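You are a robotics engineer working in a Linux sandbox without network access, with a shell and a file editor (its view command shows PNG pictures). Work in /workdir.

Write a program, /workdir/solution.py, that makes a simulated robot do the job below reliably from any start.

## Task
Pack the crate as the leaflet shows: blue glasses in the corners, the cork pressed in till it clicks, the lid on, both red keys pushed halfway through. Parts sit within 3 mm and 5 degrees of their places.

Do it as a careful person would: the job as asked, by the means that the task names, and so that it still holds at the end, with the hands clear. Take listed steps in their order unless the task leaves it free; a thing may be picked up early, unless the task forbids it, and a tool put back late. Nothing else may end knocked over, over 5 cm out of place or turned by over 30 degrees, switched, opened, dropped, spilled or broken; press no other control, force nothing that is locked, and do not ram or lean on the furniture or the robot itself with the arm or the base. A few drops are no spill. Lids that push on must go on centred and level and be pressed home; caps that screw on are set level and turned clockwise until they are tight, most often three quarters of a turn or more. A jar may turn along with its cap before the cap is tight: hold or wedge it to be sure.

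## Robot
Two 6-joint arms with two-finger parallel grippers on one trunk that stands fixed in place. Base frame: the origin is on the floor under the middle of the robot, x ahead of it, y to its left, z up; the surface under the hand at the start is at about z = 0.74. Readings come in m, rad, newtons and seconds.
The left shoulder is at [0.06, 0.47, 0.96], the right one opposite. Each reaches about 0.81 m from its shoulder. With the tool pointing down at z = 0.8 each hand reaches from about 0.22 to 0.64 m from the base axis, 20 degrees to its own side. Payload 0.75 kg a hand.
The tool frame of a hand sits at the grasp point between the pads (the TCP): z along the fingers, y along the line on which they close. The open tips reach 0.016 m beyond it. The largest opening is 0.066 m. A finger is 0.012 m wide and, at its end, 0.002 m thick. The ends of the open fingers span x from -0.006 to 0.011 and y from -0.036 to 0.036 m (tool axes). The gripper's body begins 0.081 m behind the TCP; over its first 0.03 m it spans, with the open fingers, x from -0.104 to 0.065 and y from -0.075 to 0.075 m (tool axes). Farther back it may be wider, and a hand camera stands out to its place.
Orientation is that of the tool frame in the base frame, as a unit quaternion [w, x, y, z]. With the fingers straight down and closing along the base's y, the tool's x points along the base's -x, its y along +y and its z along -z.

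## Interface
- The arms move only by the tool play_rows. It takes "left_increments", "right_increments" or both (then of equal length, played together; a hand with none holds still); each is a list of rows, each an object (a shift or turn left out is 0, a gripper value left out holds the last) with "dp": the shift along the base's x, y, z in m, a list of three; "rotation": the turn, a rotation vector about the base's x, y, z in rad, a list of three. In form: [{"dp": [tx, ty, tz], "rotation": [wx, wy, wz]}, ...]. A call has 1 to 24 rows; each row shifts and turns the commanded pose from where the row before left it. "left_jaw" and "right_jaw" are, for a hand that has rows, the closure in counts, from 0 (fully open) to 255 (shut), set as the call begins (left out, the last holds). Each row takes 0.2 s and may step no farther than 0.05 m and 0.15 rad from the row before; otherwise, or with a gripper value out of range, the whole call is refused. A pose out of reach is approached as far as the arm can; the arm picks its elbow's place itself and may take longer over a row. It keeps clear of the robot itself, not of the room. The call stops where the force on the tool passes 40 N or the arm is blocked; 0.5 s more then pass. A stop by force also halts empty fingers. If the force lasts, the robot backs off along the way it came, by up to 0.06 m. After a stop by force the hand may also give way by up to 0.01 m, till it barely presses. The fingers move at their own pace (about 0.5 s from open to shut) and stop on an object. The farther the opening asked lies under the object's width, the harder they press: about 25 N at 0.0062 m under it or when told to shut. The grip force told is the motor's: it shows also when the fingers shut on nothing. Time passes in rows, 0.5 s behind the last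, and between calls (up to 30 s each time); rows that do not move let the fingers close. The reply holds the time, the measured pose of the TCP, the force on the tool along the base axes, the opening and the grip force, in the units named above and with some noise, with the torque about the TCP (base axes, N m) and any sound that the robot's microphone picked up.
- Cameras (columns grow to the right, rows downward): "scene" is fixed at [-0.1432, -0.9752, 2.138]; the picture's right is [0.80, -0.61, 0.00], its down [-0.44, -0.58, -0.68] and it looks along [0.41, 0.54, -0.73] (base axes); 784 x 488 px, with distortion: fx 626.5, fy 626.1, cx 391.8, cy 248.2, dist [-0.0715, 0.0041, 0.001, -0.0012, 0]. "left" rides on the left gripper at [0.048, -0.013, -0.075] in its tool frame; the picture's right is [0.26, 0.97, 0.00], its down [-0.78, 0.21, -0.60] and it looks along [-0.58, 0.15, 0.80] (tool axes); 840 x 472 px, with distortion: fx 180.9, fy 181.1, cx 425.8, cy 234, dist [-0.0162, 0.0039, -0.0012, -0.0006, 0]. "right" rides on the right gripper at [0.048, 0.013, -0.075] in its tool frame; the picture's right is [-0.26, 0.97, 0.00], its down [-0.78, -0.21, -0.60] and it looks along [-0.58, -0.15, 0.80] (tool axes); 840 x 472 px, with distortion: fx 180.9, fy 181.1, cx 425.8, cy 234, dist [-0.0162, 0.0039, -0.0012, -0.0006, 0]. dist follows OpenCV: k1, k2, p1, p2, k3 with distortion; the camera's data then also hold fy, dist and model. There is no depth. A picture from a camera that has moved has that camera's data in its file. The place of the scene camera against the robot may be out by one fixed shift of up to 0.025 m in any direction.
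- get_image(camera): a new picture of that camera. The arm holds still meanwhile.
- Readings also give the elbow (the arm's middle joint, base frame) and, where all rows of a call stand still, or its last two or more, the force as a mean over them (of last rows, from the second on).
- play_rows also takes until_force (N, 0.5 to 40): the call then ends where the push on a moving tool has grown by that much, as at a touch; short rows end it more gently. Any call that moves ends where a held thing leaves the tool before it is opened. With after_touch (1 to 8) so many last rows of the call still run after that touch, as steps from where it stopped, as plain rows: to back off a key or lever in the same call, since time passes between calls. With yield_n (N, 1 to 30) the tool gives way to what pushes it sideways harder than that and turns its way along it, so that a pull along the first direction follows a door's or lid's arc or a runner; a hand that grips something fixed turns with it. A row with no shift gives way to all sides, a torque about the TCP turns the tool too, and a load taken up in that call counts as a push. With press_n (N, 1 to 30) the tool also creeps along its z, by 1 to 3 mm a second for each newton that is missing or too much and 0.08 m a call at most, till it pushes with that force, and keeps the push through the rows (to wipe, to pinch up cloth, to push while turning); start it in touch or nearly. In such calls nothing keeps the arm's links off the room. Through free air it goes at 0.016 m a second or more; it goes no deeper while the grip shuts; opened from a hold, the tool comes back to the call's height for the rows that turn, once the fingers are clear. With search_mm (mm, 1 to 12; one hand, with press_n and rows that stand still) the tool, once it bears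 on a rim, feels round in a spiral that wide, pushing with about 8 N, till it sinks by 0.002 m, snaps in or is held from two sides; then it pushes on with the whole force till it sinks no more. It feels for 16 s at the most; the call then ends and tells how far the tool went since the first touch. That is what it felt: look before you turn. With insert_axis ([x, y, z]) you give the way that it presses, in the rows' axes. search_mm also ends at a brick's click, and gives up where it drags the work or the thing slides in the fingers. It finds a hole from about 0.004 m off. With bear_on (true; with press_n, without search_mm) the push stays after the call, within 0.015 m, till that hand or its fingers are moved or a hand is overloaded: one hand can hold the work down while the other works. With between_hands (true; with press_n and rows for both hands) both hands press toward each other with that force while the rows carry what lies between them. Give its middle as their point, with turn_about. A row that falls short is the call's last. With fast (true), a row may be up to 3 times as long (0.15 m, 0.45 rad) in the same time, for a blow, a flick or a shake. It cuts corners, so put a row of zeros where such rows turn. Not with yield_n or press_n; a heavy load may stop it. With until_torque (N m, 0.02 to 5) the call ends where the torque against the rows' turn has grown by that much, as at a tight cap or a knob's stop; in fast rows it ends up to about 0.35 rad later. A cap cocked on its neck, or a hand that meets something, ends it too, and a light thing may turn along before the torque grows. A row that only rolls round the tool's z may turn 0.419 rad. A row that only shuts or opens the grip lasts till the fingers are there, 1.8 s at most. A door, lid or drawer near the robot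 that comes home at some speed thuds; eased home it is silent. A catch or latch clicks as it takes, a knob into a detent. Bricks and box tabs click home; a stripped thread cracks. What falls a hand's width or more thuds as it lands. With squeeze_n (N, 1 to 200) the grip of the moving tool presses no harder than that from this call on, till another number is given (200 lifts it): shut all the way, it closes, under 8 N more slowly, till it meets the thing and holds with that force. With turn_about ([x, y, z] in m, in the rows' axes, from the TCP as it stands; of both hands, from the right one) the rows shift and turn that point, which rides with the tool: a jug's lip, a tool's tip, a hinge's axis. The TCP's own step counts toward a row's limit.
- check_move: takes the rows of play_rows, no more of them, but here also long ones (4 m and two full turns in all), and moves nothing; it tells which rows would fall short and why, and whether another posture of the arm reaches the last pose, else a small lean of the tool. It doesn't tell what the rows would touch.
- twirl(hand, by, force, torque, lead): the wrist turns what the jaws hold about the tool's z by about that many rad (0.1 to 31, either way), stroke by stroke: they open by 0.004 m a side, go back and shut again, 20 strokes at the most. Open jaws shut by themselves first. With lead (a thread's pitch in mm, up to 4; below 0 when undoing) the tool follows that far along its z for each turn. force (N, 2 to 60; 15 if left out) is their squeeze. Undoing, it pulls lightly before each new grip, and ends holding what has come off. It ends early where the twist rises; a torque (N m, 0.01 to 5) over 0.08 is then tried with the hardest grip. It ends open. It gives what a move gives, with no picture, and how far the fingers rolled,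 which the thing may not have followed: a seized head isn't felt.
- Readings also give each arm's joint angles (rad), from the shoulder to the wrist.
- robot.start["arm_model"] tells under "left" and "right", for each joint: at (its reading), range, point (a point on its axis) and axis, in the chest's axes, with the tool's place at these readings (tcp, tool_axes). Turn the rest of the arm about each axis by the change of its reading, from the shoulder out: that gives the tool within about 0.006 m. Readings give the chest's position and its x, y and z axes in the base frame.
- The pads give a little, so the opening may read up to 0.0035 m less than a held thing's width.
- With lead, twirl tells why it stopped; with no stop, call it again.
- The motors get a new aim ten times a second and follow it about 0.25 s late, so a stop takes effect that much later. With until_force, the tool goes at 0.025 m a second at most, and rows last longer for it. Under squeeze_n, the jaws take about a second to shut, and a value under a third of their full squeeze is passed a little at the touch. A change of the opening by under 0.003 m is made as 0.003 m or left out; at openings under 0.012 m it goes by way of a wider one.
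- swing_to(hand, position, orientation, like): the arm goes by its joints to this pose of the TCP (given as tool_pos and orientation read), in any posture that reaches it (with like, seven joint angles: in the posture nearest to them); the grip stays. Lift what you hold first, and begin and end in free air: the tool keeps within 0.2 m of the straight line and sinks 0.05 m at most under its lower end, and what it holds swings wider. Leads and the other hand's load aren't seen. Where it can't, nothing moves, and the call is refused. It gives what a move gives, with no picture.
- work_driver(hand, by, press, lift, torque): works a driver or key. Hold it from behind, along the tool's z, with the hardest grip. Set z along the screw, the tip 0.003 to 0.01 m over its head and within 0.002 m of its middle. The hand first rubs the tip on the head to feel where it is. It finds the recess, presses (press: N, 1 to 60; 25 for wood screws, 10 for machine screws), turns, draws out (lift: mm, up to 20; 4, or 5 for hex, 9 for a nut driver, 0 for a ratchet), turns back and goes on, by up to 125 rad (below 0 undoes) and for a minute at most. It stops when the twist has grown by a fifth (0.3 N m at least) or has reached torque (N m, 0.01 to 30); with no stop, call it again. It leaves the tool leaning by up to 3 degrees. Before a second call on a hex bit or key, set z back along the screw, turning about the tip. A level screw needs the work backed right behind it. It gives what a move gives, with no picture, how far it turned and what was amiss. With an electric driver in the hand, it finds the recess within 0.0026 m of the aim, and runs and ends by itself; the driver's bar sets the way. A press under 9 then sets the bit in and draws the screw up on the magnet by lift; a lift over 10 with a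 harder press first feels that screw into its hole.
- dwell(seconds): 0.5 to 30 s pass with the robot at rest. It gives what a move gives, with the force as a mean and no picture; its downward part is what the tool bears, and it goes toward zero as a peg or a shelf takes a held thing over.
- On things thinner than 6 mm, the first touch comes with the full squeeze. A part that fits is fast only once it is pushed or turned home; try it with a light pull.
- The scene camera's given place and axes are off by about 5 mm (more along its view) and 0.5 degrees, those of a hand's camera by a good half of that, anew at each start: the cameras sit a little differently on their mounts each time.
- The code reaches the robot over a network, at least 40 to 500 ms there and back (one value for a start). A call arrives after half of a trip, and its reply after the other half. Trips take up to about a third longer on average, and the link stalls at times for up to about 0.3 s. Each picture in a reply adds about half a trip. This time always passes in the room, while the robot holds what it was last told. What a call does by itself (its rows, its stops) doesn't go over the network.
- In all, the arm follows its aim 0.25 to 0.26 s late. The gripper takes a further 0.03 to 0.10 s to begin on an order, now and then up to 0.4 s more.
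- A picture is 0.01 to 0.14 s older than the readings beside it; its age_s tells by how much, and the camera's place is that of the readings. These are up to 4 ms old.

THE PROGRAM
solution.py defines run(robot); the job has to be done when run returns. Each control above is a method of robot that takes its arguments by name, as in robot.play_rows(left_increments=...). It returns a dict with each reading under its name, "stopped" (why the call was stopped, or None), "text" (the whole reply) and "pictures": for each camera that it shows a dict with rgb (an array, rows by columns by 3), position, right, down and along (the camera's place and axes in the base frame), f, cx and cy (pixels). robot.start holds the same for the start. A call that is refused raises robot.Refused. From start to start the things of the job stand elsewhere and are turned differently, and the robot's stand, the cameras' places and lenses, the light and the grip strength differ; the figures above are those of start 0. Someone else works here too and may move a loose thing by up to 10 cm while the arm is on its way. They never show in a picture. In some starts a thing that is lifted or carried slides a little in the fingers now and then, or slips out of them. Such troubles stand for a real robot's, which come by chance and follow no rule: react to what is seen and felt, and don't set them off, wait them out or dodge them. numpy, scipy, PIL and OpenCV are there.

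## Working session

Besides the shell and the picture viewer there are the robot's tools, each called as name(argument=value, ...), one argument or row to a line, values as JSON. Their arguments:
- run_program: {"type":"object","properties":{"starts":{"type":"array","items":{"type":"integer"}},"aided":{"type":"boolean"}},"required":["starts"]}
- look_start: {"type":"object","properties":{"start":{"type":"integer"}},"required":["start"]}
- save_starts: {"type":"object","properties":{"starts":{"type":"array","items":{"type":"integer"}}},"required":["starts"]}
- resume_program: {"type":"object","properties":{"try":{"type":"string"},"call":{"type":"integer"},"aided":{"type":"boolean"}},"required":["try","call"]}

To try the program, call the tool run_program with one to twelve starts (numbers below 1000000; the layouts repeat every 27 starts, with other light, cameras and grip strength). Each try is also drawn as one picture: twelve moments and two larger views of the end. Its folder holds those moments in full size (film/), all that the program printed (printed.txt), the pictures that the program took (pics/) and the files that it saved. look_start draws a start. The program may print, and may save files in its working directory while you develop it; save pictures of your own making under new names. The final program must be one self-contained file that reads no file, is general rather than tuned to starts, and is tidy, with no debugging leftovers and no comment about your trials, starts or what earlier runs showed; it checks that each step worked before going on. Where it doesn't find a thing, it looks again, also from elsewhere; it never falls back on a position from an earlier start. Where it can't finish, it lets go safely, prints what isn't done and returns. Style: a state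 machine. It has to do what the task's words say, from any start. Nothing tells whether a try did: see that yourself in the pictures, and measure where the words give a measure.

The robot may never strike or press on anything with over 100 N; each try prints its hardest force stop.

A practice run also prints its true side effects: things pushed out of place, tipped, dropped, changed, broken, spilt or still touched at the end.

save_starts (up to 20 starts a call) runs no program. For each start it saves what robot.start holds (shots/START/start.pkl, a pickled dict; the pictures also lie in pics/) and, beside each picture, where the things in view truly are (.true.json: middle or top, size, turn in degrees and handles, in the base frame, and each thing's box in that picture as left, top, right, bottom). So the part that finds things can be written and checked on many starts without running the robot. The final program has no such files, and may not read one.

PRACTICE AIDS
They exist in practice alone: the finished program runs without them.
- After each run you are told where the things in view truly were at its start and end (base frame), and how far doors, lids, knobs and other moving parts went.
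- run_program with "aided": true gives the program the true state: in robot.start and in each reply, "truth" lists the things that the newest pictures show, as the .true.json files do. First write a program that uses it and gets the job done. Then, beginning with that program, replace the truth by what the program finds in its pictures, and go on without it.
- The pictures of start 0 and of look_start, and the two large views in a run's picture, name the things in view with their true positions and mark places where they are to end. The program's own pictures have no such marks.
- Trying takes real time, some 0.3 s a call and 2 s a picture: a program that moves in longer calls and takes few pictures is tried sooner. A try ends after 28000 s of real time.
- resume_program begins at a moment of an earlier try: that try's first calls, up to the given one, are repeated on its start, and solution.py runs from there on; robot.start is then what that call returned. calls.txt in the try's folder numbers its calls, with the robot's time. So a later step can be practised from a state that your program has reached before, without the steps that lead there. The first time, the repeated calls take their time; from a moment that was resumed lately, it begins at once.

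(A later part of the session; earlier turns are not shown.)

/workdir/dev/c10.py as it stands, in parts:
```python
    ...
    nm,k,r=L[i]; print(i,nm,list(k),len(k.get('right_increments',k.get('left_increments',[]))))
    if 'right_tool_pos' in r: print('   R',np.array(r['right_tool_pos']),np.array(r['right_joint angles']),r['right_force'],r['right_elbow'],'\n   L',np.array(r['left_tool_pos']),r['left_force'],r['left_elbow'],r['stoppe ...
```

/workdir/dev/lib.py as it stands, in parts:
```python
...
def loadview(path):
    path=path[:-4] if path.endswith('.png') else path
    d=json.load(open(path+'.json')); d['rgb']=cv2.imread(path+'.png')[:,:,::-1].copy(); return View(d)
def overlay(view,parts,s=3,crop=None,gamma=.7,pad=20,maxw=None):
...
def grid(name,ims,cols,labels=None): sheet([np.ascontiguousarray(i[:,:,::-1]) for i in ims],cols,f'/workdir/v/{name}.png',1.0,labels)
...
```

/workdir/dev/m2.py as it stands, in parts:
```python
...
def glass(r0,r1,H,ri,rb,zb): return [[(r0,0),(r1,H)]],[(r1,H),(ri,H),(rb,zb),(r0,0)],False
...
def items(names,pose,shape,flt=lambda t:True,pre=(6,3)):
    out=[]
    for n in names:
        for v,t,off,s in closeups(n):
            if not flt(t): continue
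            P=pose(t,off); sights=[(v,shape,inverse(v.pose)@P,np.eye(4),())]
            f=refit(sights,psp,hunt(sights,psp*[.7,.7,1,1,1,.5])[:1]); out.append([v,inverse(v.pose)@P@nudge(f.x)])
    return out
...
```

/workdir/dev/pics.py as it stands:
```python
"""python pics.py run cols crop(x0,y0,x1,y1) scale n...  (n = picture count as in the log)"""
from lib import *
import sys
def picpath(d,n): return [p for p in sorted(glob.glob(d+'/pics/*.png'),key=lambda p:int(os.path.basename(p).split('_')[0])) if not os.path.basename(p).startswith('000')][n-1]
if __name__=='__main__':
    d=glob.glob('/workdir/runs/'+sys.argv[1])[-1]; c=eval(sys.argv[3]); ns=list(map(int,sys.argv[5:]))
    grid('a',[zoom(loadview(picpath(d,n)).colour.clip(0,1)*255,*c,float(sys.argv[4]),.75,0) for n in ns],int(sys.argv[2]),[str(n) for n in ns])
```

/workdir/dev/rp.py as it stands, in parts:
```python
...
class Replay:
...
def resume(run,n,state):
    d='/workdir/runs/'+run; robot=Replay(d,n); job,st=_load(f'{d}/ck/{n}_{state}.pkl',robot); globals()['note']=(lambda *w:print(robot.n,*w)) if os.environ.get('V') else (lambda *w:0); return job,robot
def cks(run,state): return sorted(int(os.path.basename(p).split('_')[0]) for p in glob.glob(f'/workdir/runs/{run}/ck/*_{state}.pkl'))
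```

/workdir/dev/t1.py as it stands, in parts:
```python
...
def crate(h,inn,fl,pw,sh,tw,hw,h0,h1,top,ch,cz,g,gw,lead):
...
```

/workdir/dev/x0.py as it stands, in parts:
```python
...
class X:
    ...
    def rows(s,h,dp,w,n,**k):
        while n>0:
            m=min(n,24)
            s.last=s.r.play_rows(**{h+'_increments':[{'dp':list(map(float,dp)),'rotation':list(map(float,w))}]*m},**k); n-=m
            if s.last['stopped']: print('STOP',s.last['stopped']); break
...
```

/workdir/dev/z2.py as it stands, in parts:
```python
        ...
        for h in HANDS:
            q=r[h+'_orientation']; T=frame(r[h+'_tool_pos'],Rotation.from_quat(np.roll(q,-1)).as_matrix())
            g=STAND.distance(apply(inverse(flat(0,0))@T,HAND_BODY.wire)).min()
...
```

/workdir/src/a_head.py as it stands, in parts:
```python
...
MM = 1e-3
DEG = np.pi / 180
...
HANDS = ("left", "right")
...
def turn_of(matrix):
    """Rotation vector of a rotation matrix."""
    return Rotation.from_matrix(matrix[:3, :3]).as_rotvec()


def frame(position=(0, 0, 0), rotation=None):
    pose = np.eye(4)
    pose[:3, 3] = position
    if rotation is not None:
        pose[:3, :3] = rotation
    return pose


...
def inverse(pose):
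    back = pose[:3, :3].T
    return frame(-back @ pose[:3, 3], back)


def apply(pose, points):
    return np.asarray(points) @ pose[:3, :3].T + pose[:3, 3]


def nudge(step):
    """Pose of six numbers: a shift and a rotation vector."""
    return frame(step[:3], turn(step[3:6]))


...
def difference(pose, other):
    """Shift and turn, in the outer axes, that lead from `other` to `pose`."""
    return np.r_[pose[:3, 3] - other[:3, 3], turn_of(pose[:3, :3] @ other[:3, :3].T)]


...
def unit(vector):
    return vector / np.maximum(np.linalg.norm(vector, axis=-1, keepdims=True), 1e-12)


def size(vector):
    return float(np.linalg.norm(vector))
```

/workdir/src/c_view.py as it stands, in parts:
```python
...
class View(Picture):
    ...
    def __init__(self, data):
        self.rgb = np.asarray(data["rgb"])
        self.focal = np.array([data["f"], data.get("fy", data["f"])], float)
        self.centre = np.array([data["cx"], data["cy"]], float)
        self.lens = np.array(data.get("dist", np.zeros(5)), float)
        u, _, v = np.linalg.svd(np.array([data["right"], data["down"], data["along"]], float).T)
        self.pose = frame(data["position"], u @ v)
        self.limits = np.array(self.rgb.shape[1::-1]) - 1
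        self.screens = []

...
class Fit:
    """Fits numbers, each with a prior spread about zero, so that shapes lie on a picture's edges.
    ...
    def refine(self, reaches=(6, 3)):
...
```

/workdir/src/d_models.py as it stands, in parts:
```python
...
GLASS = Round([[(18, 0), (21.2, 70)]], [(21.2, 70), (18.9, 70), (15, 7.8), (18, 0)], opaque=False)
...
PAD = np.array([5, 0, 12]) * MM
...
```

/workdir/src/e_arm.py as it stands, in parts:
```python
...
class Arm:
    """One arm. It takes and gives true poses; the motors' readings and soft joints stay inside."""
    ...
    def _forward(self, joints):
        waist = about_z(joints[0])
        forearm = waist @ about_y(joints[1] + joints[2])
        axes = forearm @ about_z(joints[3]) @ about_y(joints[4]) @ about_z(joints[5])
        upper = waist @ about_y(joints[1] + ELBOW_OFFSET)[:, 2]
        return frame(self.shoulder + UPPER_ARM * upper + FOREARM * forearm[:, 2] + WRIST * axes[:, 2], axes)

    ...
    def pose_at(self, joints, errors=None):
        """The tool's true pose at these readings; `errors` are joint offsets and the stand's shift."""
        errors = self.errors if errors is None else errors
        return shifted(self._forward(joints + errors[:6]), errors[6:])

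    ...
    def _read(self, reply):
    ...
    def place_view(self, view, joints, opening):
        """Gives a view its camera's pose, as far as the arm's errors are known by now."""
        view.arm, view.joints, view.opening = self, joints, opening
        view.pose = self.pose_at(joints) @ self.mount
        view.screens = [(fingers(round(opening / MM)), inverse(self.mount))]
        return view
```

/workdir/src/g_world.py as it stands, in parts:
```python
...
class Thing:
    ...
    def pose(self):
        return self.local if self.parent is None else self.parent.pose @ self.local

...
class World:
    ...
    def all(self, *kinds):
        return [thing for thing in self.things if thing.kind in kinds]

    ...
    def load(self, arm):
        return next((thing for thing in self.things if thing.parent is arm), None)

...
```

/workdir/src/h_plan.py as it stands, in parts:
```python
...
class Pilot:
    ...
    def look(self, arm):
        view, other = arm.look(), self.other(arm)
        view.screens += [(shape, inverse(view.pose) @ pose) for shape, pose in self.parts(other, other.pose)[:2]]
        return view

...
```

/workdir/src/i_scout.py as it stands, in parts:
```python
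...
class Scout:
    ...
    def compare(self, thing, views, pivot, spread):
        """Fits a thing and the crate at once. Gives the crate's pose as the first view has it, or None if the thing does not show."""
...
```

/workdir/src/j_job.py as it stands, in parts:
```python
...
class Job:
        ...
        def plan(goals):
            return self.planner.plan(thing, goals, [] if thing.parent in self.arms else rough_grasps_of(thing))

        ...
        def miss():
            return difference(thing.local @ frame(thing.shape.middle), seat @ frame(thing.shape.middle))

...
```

```bash
cd /workdir/dev && cat > g9.py <<'EOF'
from rp import *
import sys
np.set_printoptions(precision=2,suppress=True,linewidth=200)
data=pickle.load(open('/tmp/glass.pkl','rb')); data=[d for d in data if len(d[3])==5]
S=lambda x,y,z,a,b,c:np.array([x*MM,y*MM,z*MM,a*DEG,b*DEG,c*DEG])
VAR=eval(sys.argv[1]); res={k:[] for k in VAR}
for run,n,t,shots,rel in data:
    job,robot=resume(run,n,'carry'); th=job.plan.thing; arm=job.plan.arm; l0,c0=th.local,job.crate.local
    views=[arm.place_view(loadview(p),j,o) for p,j,o,_ in shots[:3]]
    for name,steps in VAR.items():
        th.local,job.crate.local=l0,c0; seen=None
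        for k,sp in steps:
            arm.joints=views[k].joints
            try: s=job.scout.compare(th,[views[k]],arm.pose@frame(PAD),sp)
            except Trouble: s=None
            seen=s if s is not None else seen
        arm.joints=rel
        e=apply(inverse(seen),th.middle)[:2]-t if seen is not None else np.zeros(2)*np.nan
        R=(inverse(job.crate.pose)@arm.pose)[:2,:2].T; R=unit(R)
        res[name].append(np.r_[R@e/MM,(inverse(l0)@th.local)[:3,3]/MM])
for k,v in res.items():
    v=np.array(v); r=np.linalg.norm(v[:,:2],axis=1); print(k,'mean',np.nanmean(v[:,:2],0),'sd',np.nanstd(v[:,:2],0),'rms %.2f'%np.sqrt(np.nanmean(r**2)),'worst',np.sort(r)[-6:])
pickle.dump(res,open('/tmp/g9_%s.pkl'%list(VAR)[0],'wb'))
EOF
(time python g9.py "dict(A=[(0,S(2.5,.5,2.5,1,3,1)),(1,.6*S(2.5,.5,2.5,1,3,1))],B=[(0,S(2.5,1.8,2.5,1.5,3,1)),(1,.6*S(2.5,2,2.5,1.5,3,1))])" &  python g9.py "dict(C=[(0,S(2.5,1.8,2.5,1.5,3,1)),(1,.6*S(2.5,2,2.5,1.5,3,1)),(2,.6*S(2.5,2,2.5,1.5,3,1))],D=[(2,S(2.5,1.8,2.5,1.5,3,1))])"; wait) 2>&1
```

```text
A mean [-0.29 -0.04] sd [1.89 0.78] rms 2.06 worst [4.51 5.39 6.48 7.64 7.82  nan]
B mean [-0.26 -0.01] sd [1.79 0.76] rms 1.96 worst [2.55 3.06 5.06 6.41 7.61 7.72]

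real	1m22.152s
user	1m19.377s
sys	0m0.890s
C mean [-0.15 -0.02] sd [1.63 0.75] rms 1.80 worst [2.36 2.6  3.44 4.7  7.55 7.73]
D mean [-0.4  -0.05] sd [1.59 0.71] rms 1.79 worst [3.64 3.74 4.4  4.55 4.63 4.72]
```

```bash
cd /workdir/dev && cat > g10.py <<'EOF'
import pickle,numpy as np
np.set_printoptions(precision=1,suppress=True,linewidth=200,formatter={'float':lambda x:'%5.1f'%x})
data=pickle.load(open('/tmp/glass.pkl','rb')); data=[d for d in data if len(d[3])==5]
r={**pickle.load(open('/tmp/g9_A.pkl','rb')),**pickle.load(open('/tmp/g9_C.pkl','rb'))}
for i,d in enumerate(data):
    if i<10 or max(np.linalg.norm(r[k][i][:2]) for k in r)>2.2: print(d[0][-2:],d[1],*[f'{k}{r[k][i]}' for k in r])
EOF
python g10.py
```

```text
54 346 A[  1.6   0.0  -1.1   1.0  -0.1] B[ -3.0  -0.6   5.0  -1.5  -1.5] C[ -3.4  -0.3   5.2  -1.6  -2.0] D[ -0.4  -1.0   1.3  -1.9   0.1]
54 374 A[  0.1  -1.0   0.5  -1.0   1.0] B[  0.1  -1.0   0.5  -1.0   1.0] C[  0.1  -1.0   0.5  -0.9   1.0] D[ -2.7  -0.5  -1.4   2.6  -0.3]
54 402 A[ -1.0   0.4  -1.8   0.4   0.7] B[ -1.0   0.4  -1.8   0.5   0.7] C[ -1.2   0.5  -1.3   0.3   0.8] D[ -1.2   0.5  -1.2   0.3   0.8]
54 435 A[  1.4  -0.5  -0.4   1.2  -0.0] B[  1.5  -0.5  -0.4   1.2  -0.0] C[  1.3  -0.3  -0.6   1.2  -0.2] D[  1.3  -0.3  -0.5   1.2  -0.2]
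54 469 A[  0.8  -0.8  -0.9   1.2  -0.2] B[  0.8  -0.7  -0.9   1.3  -0.2] C[  1.0  -0.6  -1.0   1.1  -0.2] D[  1.0  -0.6  -1.0   1.1  -0.2]
54 497 A[ -0.3   0.1   1.9  -0.7   1.0] B[ -0.3   0.1   1.9  -0.7   0.9] C[ -0.3   0.1   1.8  -0.8   1.1] D[ -0.2   0.1   1.8  -0.8   1.1]
54 527 A[ -0.0  -0.4  -0.0   0.1   0.8] B[ -0.1  -0.4  -0.0   0.2   0.8] C[  0.1  -0.5   0.3  -0.9   0.9] D[  0.2  -0.4   0.3  -0.9   0.9]
54 556 A[  0.3  -0.6  -0.9   1.6  -0.6] B[  0.3  -0.5  -0.9   1.7  -0.6] C[ -0.1  -0.6  -0.8   1.7  -0.5] D[ -0.1  -0.6  -0.7   1.7  -0.5]
54 614 A[  0.4  -0.2   0.9  -0.2   2.1] B[  0.4  -0.2   0.9  -0.2   2.1] C[  0.5  -0.4   0.9   0.1   2.0] D[  0.5  -0.4   0.9   0.1   2.0]
56 314 A[ -0.1   1.2   2.6  -0.8   2.5] B[ -0.1   1.2   2.6  -0.7   2.5] C[ -0.5   1.3   3.1  -1.1   2.1] D[  1.6   0.9  -0.7   0.2   1.4]
64 539 A[ -3.8  -2.5   1.3   1.1  -0.4] B[ -2.1  -1.4  -0.6  -1.4   0.2] C[ -2.2  -1.3  -0.6  -1.3   0.1] D[ -2.2  -1.3  -0.6  -1.3   0.1]
66 627 A[ -7.1  -2.9   1.9   5.2  -2.6] B[ -7.0  -2.9   1.9   5.1  -2.6] C[ -6.9  -3.0   2.1   4.9  -2.7] D[ -4.1  -1.6  -0.5   0.9  -1.1]
66 690 A[ -7.6  -1.8  -1.3   4.7  -2.1] B[ -7.5  -1.8  -1.3   4.5  -1.9] C[ -7.5  -1.7  -1.4   4.5  -2.2] D[ -4.7  -0.4   0.1   0.3  -0.7]
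66 721 A[ -6.5  -0.3  -3.4  -1.1  -1.5] B[ -6.4  -0.2  -3.4  -1.0  -1.5] C[ -4.6   0.8  -0.1  -0.4  -0.7] D[ -4.5   0.8   0.1  -0.3  -0.7]
66 785 A[ -5.4  -0.1   4.6   2.6   0.6] B[ -2.3   0.8   0.5  -1.4   0.0] C[ -2.2   0.7   0.4  -1.3   0.0] D[ -2.8   0.4  -0.2  -1.7  -0.5]
66 845 A[  0.5   0.2   0.7  -0.2   0.5] B[  0.5   0.2   0.8  -0.2   0.5] C[  0.7  -0.0   0.8  -0.0   0.5] D[ -3.7   0.7  -2.7  -5.0  -1.0]
84 332 A[ -0.1   0.6  -0.2   0.2   0.9] B[  0.4   0.8  -0.4   0.4   1.8] C[  0.1   0.5  -0.4   0.3   1.0] D[ -2.1   0.9   3.3  -1.0   1.6]
84 394 A[  0.6   0.2   0.8   0.1   0.6] B[  0.6   0.2   0.8   0.1   0.6] C[  0.8   0.3   0.5   0.3   0.6] D[ -3.6  -0.4   5.2  -3.9  -1.0]
84 493 A[ -1.6  -0.2   0.3  -2.4   0.3] B[ -1.7  -0.2   0.3  -2.4   0.3] C[ -1.3  -0.5   0.5  -2.7   0.4] D[ -2.4  -1.3   1.9  -1.1  -0.1]
84 582 A[ -3.4   1.5  -0.8   0.1   0.1] B[ -4.8   1.6  -1.1   2.1  -0.4] C[ -1.5   1.3  -0.2  -2.7   0.2] D[ -4.6  -0.7   3.0   1.7  -1.5]
88 822 A[  1.8   1.5   0.4  -1.3   1.4] B[  1.8   1.5   0.4  -1.3   1.5] C[  1.6   1.5   0.4  -1.2   1.6] D[  1.6   1.5   0.4  -1.2   1.5]
```

```bash
cd /workdir/dev && cat > g11.py <<'EOF'
from rp import *
np.set_printoptions(precision=1,suppress=True,linewidth=200,formatter={'float':lambda x:'%5.1f'%x})
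data=pickle.load(open('/tmp/glass.pkl','rb')); data=[d for d in data if len(d[3])==5]
for run,n,t,shots,rel in data[:3]+data[20:22]:
    job,robot=resume(run,n,'carry'); arm=job.plan.arm; L=robot.L; i=n-robot.off+1; print(run,n)
    ref=arm.pose_at(rel); cnt=0
    while cnt<5:
        nm,k,r=L[i]; i+=1
        if nm=='get_image': job.pilot.look(arm); cnt+=1
        else:
            robot.n+=1; arm._read(r)
        if cnt>=1: d=difference(arm.pose@frame((0,0,.05)),ref@frame((0,0,.05))); print('  ',nm[:4],len(k.get(arm.hand+'_increments',[])),ref[:3,:3].T@d[:3]/MM,d[3:]/DEG,round(r.get('time',0),1))
EOF
python g11.py | head -60
```

```text
019_start54 346
   get_ 0 [-41.4  -0.3 -119.1] [  0.3   1.3  -0.0] 0
   play 7 [-23.8  -2.3 -70.9] [ -0.6   0.7   0.2] 634.1
   play 10 [  0.2  -1.6  -6.6] [ -0.6   0.2   0.3] 636.7
   get_ 0 [  0.6  -0.6  -6.6] [ -0.6   0.4   0.3] 0
   play 3 [  2.2  -1.7  -1.3] [ -0.7   0.2   0.5] 638.4
   play 3 [  1.4  -1.3  -0.9] [ -0.5  -0.0   0.6] 639.6
   play 3 [  1.5  -1.7  -0.0] [ -0.4   0.0   0.0] 640.8
   play 3 [ -0.2  -0.9   0.3] [  0.0  -0.1  -0.0] 642.0
   get_ 0 [  0.0   0.0   0.0] [  0.0   0.0   0.0] 0
   play 4 [ -0.4  -1.0   0.6] [ -0.0  -0.2   0.1] 644.0
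   get_ 0 [ -0.1  -0.2   0.3] [ -0.1  -0.1   0.1] 0
   play 4 [ -0.5  -0.9   0.7] [ -0.1  -0.3   0.1] 645.8
   play 7 [-11.9   0.0 -26.1] [ -0.0  -0.1   0.2] 647.9
   get_ 0 [-12.3   1.5 -27.0] [  0.1  -0.1   0.3] 0
019_start54 374
   get_ 0 [-42.0   0.4 -120.0] [  1.1  -0.6   0.0] 0
   play 5 [-20.5  -1.0 -73.9] [  0.5   0.0  -0.2] 675.2
   play 10 [ -0.8  -1.0  -6.2] [  0.4  -0.5   0.1] 677.8
   get_ 0 [ -1.8   2.2  -6.2] [  0.2  -0.3   0.1] 0
   play 3 [  0.6  -1.8  -1.1] [  0.4  -0.3   1.0] 679.4
   play 3 [  1.0  -3.1   0.1] [  0.1  -0.2   0.1] 680.6
   get_ 0 [  0.0   0.0   0.0] [  0.0   0.0   0.0] 0
   play 4 [  0.5  -3.4   0.1] [  0.2  -0.1   0.0] 682.6
   get_ 0 [ -0.5  -0.3   0.0] [  0.1   0.1  -0.0] 0
   play 4 [  0.4  -3.5  -0.1] [  0.2  -0.1   0.0] 684.4
   play 7 [-11.7  -4.7 -30.0] [  0.5  -0.1   0.1] 686.4
   get_ 0 [-12.5  -2.0 -30.0] [  0.4   0.0  -0.0] 0
019_start54 402
   get_ 0 [ -0.9  -3.6 -126.1] [  0.4   0.3  -0.6] 0
   play 5 [ -1.6   0.6 -77.9] [  0.3  -0.3  -0.3] 720.1
   play 10 [  0.2  -1.2  -9.4] [  0.1   0.2  -0.1] 722.8
   get_ 0 [  0.3  -0.8  -9.1] [  0.1   0.1  -0.1] 0
   play 3 [  1.1  -0.7  -5.6] [  0.4   0.3  -0.0] 724.4
   play 3 [ -1.0  -1.6  -4.1] [ -0.1   0.1  -0.2] 725.6
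   play 3 [ -0.8  -1.6  -1.3] [ -0.1   0.1  -0.4] 726.8
   play 3 [  0.4   0.2   0.3] [  0.2  -0.1  -0.2] 728.0
   play 3 [  0.4   0.1   0.2] [  0.2  -0.1  -0.2] 729.2
   play 3 [  0.4   0.2   0.2] [  0.2  -0.1  -0.5] 730.5
   play 3 [ -0.1  -0.1   0.2] [  0.1   0.0  -0.0] 731.7
   get_ 0 [  0.0   0.0   0.0] [  0.0   0.0   0.0] 0
   play 4 [  0.0  -0.1   0.4] [  0.1   0.0  -0.2] 733.5
   get_ 0 [  0.1  -0.0   0.2] [ -0.0  -0.0  -0.3] 0
   play 4 [  0.3  -0.3   0.7] [  0.1   0.1  -0.1] 735.3
   play 7 [ -0.2  -0.8 -29.4] [ -0.2  -0.1  -0.2] 737.4
   get_ 0 [ -0.3  -0.7 -29.4] [ -0.3  -0.2  -0.2] 0
019_start64 421
   get_ 0 [-36.7  -0.4 -121.3] [  1.3   0.7   0.5] 0
   play 5 [-22.2   1.1 -78.3] [  0.7   0.3   0.5] 787.0
   play 11 [ -0.7   1.9  -9.1] [  0.4   0.3   0.7] 789.8
   get_ 0 [ -2.4   0.2  -8.4] [  0.3   0.2   0.5] 0
   play 3 [  0.7   3.3  -5.4] [ -0.1   0.1   1.0] 791.4
   play 3 [  1.5   3.6  -2.1] [ -0.0   0.1   1.1] 792.7
   play 3 [  1.5   2.9  -1.1] [  0.1   0.1   0.9] 793.9
   play 3 [  1.8   3.1  -0.8] [ -0.0   0.2   0.6] 795.1
   play 3 [  1.5   1.8  -0.5] [  0.1   0.1   0.1] 796.4
   get_ 0 [  0.0   0.0   0.0] [  0.0   0.0   0.0] 0
   play 4 [  1.7   1.8  -0.5] [  0.1   0.1   0.2] 798.9
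   get_ 0 [  0.1  -0.1  -0.0] [ -0.0  -0.1   0.0] 0
   play 4 [  1.6   1.7  -0.6] [  0.1   0.0   0.2] 800.7
```

```bash
cd /workdir/dev && cat > g12.py <<'EOF'
from rp import *
np.set_printoptions(precision=2,suppress=True,linewidth=200,formatter={'float':lambda x:'%5.2f'%x})
for run in ('019_start54','019_start64','019_start66','019_start88'):
    d='/workdir/runs/'+run; robot=Replay(d,0); arms=[Arm(robot,h) for h in HANDS]; L=robot.L; rows={h:[] for h in HANDS}; p=0
    for nm,k,r in L[1:]:
        if nm=='get_image':
            p+=1; a=arms[HANDS.index(k['camera'])]; j=json.load(open(picpath(d,p)[:-4]+'.json'))
            F=a._forward(a.joints); rows[a.hand].append((F,np.array(j['position'])))
        elif 'left_tool_pos' in r:
            for a in arms: a._read(r)
    for a in arms:
        A=np.concatenate([np.c_[F[:3,:3],np.eye(3)] for F,c in rows[a.hand]]); b=np.concatenate([c-F[:3,3] for F,c in rows[a.hand]])
        x=np.linalg.lstsq(A,b,rcond=None)[0]; x1=np.linalg.lstsq(A[:,:3],b,rcond=None)[0]
        print(run,a.hand,'told',a.told_mount[:3,3]/MM,'fit',x/MM,'rms',np.std(A@x-b)/MM,'| tool only',x1/MM,np.std(A[:,:3]@x1-b)/MM)
EOF
python g12.py; cat ../runs/019_start54/pics/000_right.json | tr -d ' \n' | cut -c1-600
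```

```text
019_start54 left told [48.00 -12.68 -73.81] fit [48.31 -12.78 -74.54  0.26  0.14 -0.85] rms 0.17244293902213334 | tool only [48.55 -12.57 -73.74] 0.22171334243569668
019_start54 right told [49.45 11.62 -75.70] fit [48.47 12.85 -74.35 -0.83 -1.23  1.31] rms 0.1722842558631417 | tool only [48.59 12.95 -75.70] 0.659953391747804
019_start64 left told [48.20 -12.87 -73.74] fit [48.28 -12.83 -74.45 -0.15 -0.26 -0.68] rms 0.17067484980332706 | tool only [48.31 -13.00 -73.81] 0.22074023959342917
019_start64 right told [49.16 14.02 -75.30] fit [48.75 12.93 -74.12 -0.35  1.26  1.20] rms 0.17228364856035197 | tool only [47.86 13.39 -75.06] 0.6363221729854381
019_start66 left told [48.30 -13.17 -73.87] fit [48.29 -12.78 -74.47  0.10 -0.19 -0.54] rms 0.18363855185028222 | tool only [48.28 -12.77 -73.91] 0.2086785330765266
019_start66 right told [49.43 13.12 -75.43] fit [48.27 12.79 -74.46 -0.99  0.38  0.95] rms 0.2094031411896388 | tool only [48.05 13.39 -75.32] 0.5706778073800385
019_start88 left told [47.95 -12.65 -73.71] fit [48.26 -12.82 -74.41  0.30  0.19 -0.79] rms 0.2020377063862775 | tool only [48.44 -12.58 -73.65] 0.25971700798976255
019_start88 right told [49.49 11.60 -76.05] fit [48.29 12.81 -74.48 -1.02 -1.21  1.43] rms 0.17099182346439284 | tool only [48.67 13.04 -76.02] 0.6639924303363182
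{"position":[0.2781,-0.1244,1.1306],"right":[0.257,0.9663,-0.0136],"down":[0.7804,-0.1991,0.5927],"along":[0.57,-0.163,-0.8053],"f":180.9,"cx":425.8,"cy":234.0,"fy":181.1,"dist":[-0.0162,0.0039,-0.0012,-0.0006,0],"model":"radial","age_s":0.035}
```

```bash
cd /workdir/dev && cat > g13.py <<'EOF'
from rp import *
np.set_printoptions(precision=2,suppress=True,linewidth=200,formatter={'float':lambda x:'%5.2f'%x})
for run in ('019_start54','019_start64','019_start66','019_start88'):
    d='/workdir/runs/'+run; robot=Replay(d,0); arms=[Arm(robot,h) for h in HANDS]; L=robot.L; rows={h:[] for h in HANDS}; p=0; miss={h:[] for h in HANDS}; raw={}
    for nm,k,r in L[1:]:
        if nm=='get_image':
            p+=1; a=arms[HANDS.index(k['camera'])]; j=json.load(open(picpath(d,p)[:-4]+'.json'))
            F=raw[a.hand]; rows[a.hand].append((F,np.array(j['position']),np.array([j['right'],j['down'],j['along']]).T))
        elif 'left_tool_pos' in r:
            for a in arms:
                raw[a.hand]=F=a._forward(np.delete(r[a.hand+'_joint angles'],2)*a.signs)
                q=Rotation.from_quat(np.roll(r[a.hand+'_orientation'],-1)).as_matrix()
                miss[a.hand].append(np.r_[r[a.hand+'_tool_pos']-F[:3,3],turn_of(q@F[:3,:3].T)])
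    for a in arms:
        A=np.concatenate([np.c_[F[:3,:3],np.eye(3)] for F,c,_ in rows[a.hand]]); b=np.concatenate([c-F[:3,3] for F,c,_ in rows[a.hand]])
        x=np.linalg.lstsq(A,b,rcond=None)[0]
        rot=np.array([turn_of(F[:3,:3].T@R) for F,c,R in rows[a.hand]])
        print(run,a.hand,'pos-FK',np.mean(miss[a.hand],0)/MM,'sd',np.std(miss[a.hand],0)/MM,'| cam vs raw FK',x/MM,'rms %.2f'%(np.std(A@x-b)/MM),'rot',rot.mean(0)/MM,rot.std(0)/MM)
print({k:v for k,v in L[5][2].items() if k not in('text','truth')})
EOF
python g13.py
```

```text
019_start54 left pos-FK [-0.29  0.21  0.11 -0.28 -0.27  0.89] sd [ 0.27  0.27  0.39  1.09  1.20  1.01] | cam vs raw FK [48.21 -12.76 -74.56  0.01  0.35 -0.65] rms 0.31 rot [-543.51 -420.92 1263.41] [ 1.77  1.72  1.09]
019_start54 right pos-FK [-0.26 -0.11  0.14  0.52 -0.37 -0.70] sd [ 0.30  0.31  0.40  1.05  1.32  1.18] | cam vs raw FK [48.38 12.88 -74.29 -0.98 -1.41  1.63] rms 0.31 rot [-447.59 -583.08 1760.93] [ 1.64  1.68  1.64]
019_start64 left pos-FK [-0.24  0.14  0.11 -0.27 -0.37  0.68] sd [ 0.27  0.28  0.38  1.11  1.25  1.09] | cam vs raw FK [48.22 -12.86 -74.33 -0.33 -0.03 -0.33] rms 0.30 rot [-544.73 -419.47 1263.01] [ 1.24  0.92  0.97]
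019_start64 right pos-FK [-0.28 -0.17  0.07  0.31 -0.50 -0.74] sd [ 0.28  0.29  0.38  1.03  1.30  1.10] | cam vs raw FK [48.76 13.00 -73.78 -0.55  1.06  1.73] rms 0.32 rot [-448.38 -583.18 1759.69] [ 1.09  1.25  1.10]
019_start66 left pos-FK [-0.27  0.11  0.11 -0.46 -0.29  0.80] sd [ 0.29  0.26  0.38  1.06  1.34  1.14] | cam vs raw FK [48.32 -12.80 -74.33 -0.06 -0.06 -0.12] rms 0.33 rot [-543.85 -419.78 1263.37] [ 1.18  0.91  1.13]
019_start66 right pos-FK [-0.24 -0.15  0.14  0.39 -0.35 -0.81] sd [ 0.30  0.29  0.40  1.16  1.26  1.15] | cam vs raw FK [48.34 12.83 -74.09 -1.13  0.18  1.56] rms 0.34 rot [-448.29 -582.92 1760.36] [ 1.28  1.16  1.09]
019_start88 left pos-FK [-0.25  0.12  0.09 -0.30 -0.34  0.81] sd [ 0.29  0.29  0.37  0.97  1.29  1.13] | cam vs raw FK [48.21 -12.81 -74.24  0.11  0.42 -0.38] rms 0.31 rot [-545.44 -418.73 1263.85] [ 1.32  1.48  0.98]
019_start88 right pos-FK [-0.24 -0.15  0.10  0.43 -0.31 -0.67] sd [ 0.30  0.27  0.38  1.16  1.33  1.31] | cam vs raw FK [48.30 12.78 -74.40 -1.22 -1.38  1.74] rms 0.32 rot [-448.75 -584.27 1759.39] [ 1.61  1.24  1.26]
{'stopped': None, 'time': 10.7, 'left_tool_pos': [0.3219, 0.3578, 0.9439], 'left_orientation': [0.086, 0.224, 0.971, -0.02], 'left_force': [3.4, -1.1, 0.6], 'left_wrist_torque': [0.05, 0.09, -0.01], 'left_grip_width': 0.066, 'left_finger_force': 0.0, 'left_joint angles': [0.398, -0.272, 0.0, 2.271, 0.012, 0.967, -0.063], 'left_elbow': [0.0387, 0.4789, 1.265], 'right_tool_pos': [0.391, -0.4493, 0.9769], 'right_orientation': [0.081, -0.002, 0.997, -0.002], 'right_force': [1.8, 0.9, 0.1], 'right_wrist_torque': [0.04, 0.05, 0.0], 'right_grip_width': 0.066, 'right_finger_force': 0.0, 'right_joint angles': [0.07, -0.15, 0.0, 2.03, -0.016, 1.101, 0.072], 'right_elbow': [0.0739, -0.469, 1.2661], "left joints allow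 a turn about the tool's z of": [2.967, -3.142], 'chest position': [0.0, -0.0, 0.96], 'chest axes': [[1.0, 0.0, 0.0], [0.0, 1.0, 0.0], [0.0, 0.0, 1.0]]}
```

```bash
cd /workdir/dev && cat > g14.py <<'EOF'
from rp import *
np.set_printoptions(precision=1,suppress=True,linewidth=200)
data=pickle.load(open('/tmp/glass.pkl','rb')); ims=[]
S=lambda x,y,z,a,b,c:np.array([x*MM,y*MM,z*MM,a*DEG,b*DEG,c*DEG])
for run,n,t,shots,rel in data:
    if (run[-2:],n) not in [('64',539),('66',627),('66',721),('84',582)]: continue
    job,robot=resume(run,n,'carry'); th=job.plan.thing; arm=job.plan.arm; l0=th.local
    globals()['note']=print
    views=[arm.place_view(loadview(p),j,o) for p,j,o,_ in shots[:3]]
    for k,f in ((0,1),(1,.6)):
        arm.joints=views[k].joints; s=job.scout.compare(th,[views[k]],arm.pose@frame(PAD),f*S(2.5,.5,2.5,1,3,1))
        v=views[k]; ims.append(overlay(v,[(GLASS,inverse(v.pose)@th.pose),(GLASS,inverse(v.pose)@arm.pose@l0)][:1],maxw=390,pad=10,gamma=1))
grid('a',ims,4)
EOF
python g14.py
```

```text
(no output)
```

View /workdir/v/a.png

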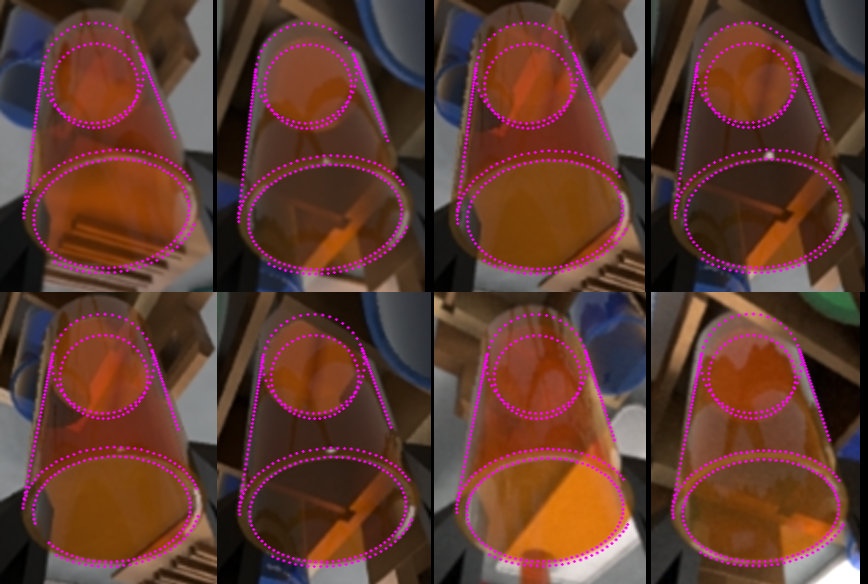

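```bash
cd /workdir/dev && cat > g15.py <<'EOF'
from rp import *
np.set_printoptions(precision=1,suppress=True,linewidth=200,formatter={'float':lambda x:'%5.1f'%x})
data=pickle.load(open('/tmp/glass.pkl','rb')); ims=[]
S=lambda x,y,z,a,b,c:np.array([x*MM,y*MM,z*MM,a*DEG,b*DEG,c*DEG])
rng=np.random.default_rng(0)
for run,n,t,shots,rel in data:
    if (run[-2:],n) not in [('64',539),('66',627),('66',721),('84',582),('54',346)]: continue
    job,robot=resume(run,n,'carry'); th=job.plan.thing; arm=job.plan.arm; l0=th.local
    views=[arm.place_view(loadview(p),j,o) for p,j,o,_ in shots[:3]]
    arm.joints=views[1].joints; seen=job.scout.compare(th,[views[1]],arm.pose@frame(PAD),S(2.5,.5,2.5,1,3,1))
    for k in (0,1):
        v=views[k]; sp=S(2.5,.8,2.5,1,3,1); outer=inverse(arm.mount)@frame(PAD); inner=frame(-PAD)@l0
        fits=[Fit(lambda x:[(v,GLASS,outer@nudge(x)@inner,())],1.5*sp,rng.normal(size=6)*sp*.8).refine((3,2,2)) for _ in range(30)]
        fits.sort(key=lambda f:-f.support); last=[]
        for f in fits:
            e=apply(inverse(seen)@arm.pose_at(rel)@frame(PAD)@nudge(f.x)@inner,GLASS.middle)[:2]-t; e=unit((inverse(job.crate.pose)@arm.pose)[:2,:2].T)@e/MM
            if all(size(e-l)>.8 for l in last) and len(last)<3: last.append(e); print(run[-2:],n,k,'%.2f'%f.support,f.x/U,'err',e)
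        ims.append(overlay(v,[(GLASS,outer@nudge(fits[0].x)@inner)],maxw=390,pad=10,gamma=1))
grid('a',ims,5)
EOF
python g15.py
```

```text
54 346 0 0.57 [  0.3   0.2   0.1  -0.7   0.1   0.5] err [  0.3   0.1]
54 346 0 0.56 [  0.8   0.6  -2.6  -0.5  -1.1   0.2] err [  1.6   0.4]
54 346 0 0.56 [ -1.6  -1.0   0.7   1.0  -2.8  -0.3] err [ -2.2  -1.5]
54 346 1 0.56 [  1.5   0.2  -0.4  -0.6  -0.2   0.1] err [  1.6   0.0]
54 346 1 0.54 [  0.2  -0.6   0.1   0.7  -2.0  -0.3] err [ -0.1  -1.1]
54 346 1 0.53 [ -0.4   0.5   1.1  -1.3  -2.4   0.2] err [ -1.2   0.5]
64 539 0 0.67 [  1.2   0.1  -0.2  -0.3  -0.2   0.1] err [ -2.5  -1.5]
64 539 0 0.65 [ -0.1  -0.6   0.2   1.1  -3.2  -0.5] err [ -5.0  -2.8]
64 539 0 0.60 [ -0.8  -0.9   1.2   0.1  -4.2  -0.0] err [ -6.4  -2.6]
64 539 1 0.70 [  1.4   0.1  -0.7  -0.3  -0.2   0.3] err [ -2.1  -1.5]
64 539 1 0.61 [ -1.0  -0.6   2.4  -0.1  -4.1  -0.2] err [ -7.0  -2.2]
64 539 1 0.60 [ -0.1   0.1   1.0  -1.2  -2.8   0.3] err [ -5.1  -1.1]
66 627 0 0.64 [  2.4   0.1  -0.3   0.5  -0.0  -0.3] err [ -2.0  -1.9]
66 627 0 0.61 [  1.6  -0.9   3.4  -0.1   0.9  -0.0] err [ -3.5  -2.6]
66 627 0 0.59 [  1.1  -0.4   0.5  -0.2   1.6  -0.2] err [ -2.8  -2.2]
66 627 1 0.65 [ -0.2  -0.8   2.7   1.0  -3.8  -0.4] err [ -6.9  -2.9]
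66 627 1 0.64 [  0.7  -0.0   1.6  -0.4  -2.5   0.2] err [ -5.2  -1.6]
66 627 1 0.60 [  1.3  -0.4   0.0  -0.4   2.3   0.2] err [ -2.2  -2.1]
66 721 0 0.66 [  2.7   0.1  -1.1   0.4   0.3  -0.2] err [ -2.3   0.8]
66 721 0 0.65 [  1.7  -0.9   2.9   0.1   1.3  -0.0] err [ -3.9  -0.2]
66 721 0 0.61 [  0.4  -0.9   0.3  -0.1  -4.0   0.3] err [ -6.4  -0.1]
66 721 1 0.66 [  2.7   0.1  -1.3   0.4   0.5  -0.1] err [ -2.1   0.8]
66 721 1 0.59 [ -2.0  -0.6   4.4   1.2  -1.0  -0.4] err [ -8.7  -0.4]
66 721 1 0.59 [  0.7  -0.9   0.5   1.1   2.1  -0.7] err [ -3.9  -0.6]
84 582 0 0.68 [  2.3  -0.1  -0.7  -0.3  -0.4   0.1] err [ -2.2   1.1]
84 582 0 0.58 [  1.2  -0.1   0.2  -1.0  -2.7   0.1] err [ -4.6   1.4]
84 582 0 0.58 [  0.5  -0.2   0.8  -0.3   1.9   0.2] err [ -3.5   1.0]
84 582 1 0.69 [  2.6  -0.0  -1.2  -0.2  -0.2  -0.2] err [ -1.7   1.1]
84 582 1 0.56 [  1.6   0.7   0.0  -0.0  -4.3  -0.2] err [ -4.8   1.8]
84 582 1 0.54 [ -1.7  -1.4   4.2   1.2  -1.5  -0.3] err [ -8.0  -0.9]
```

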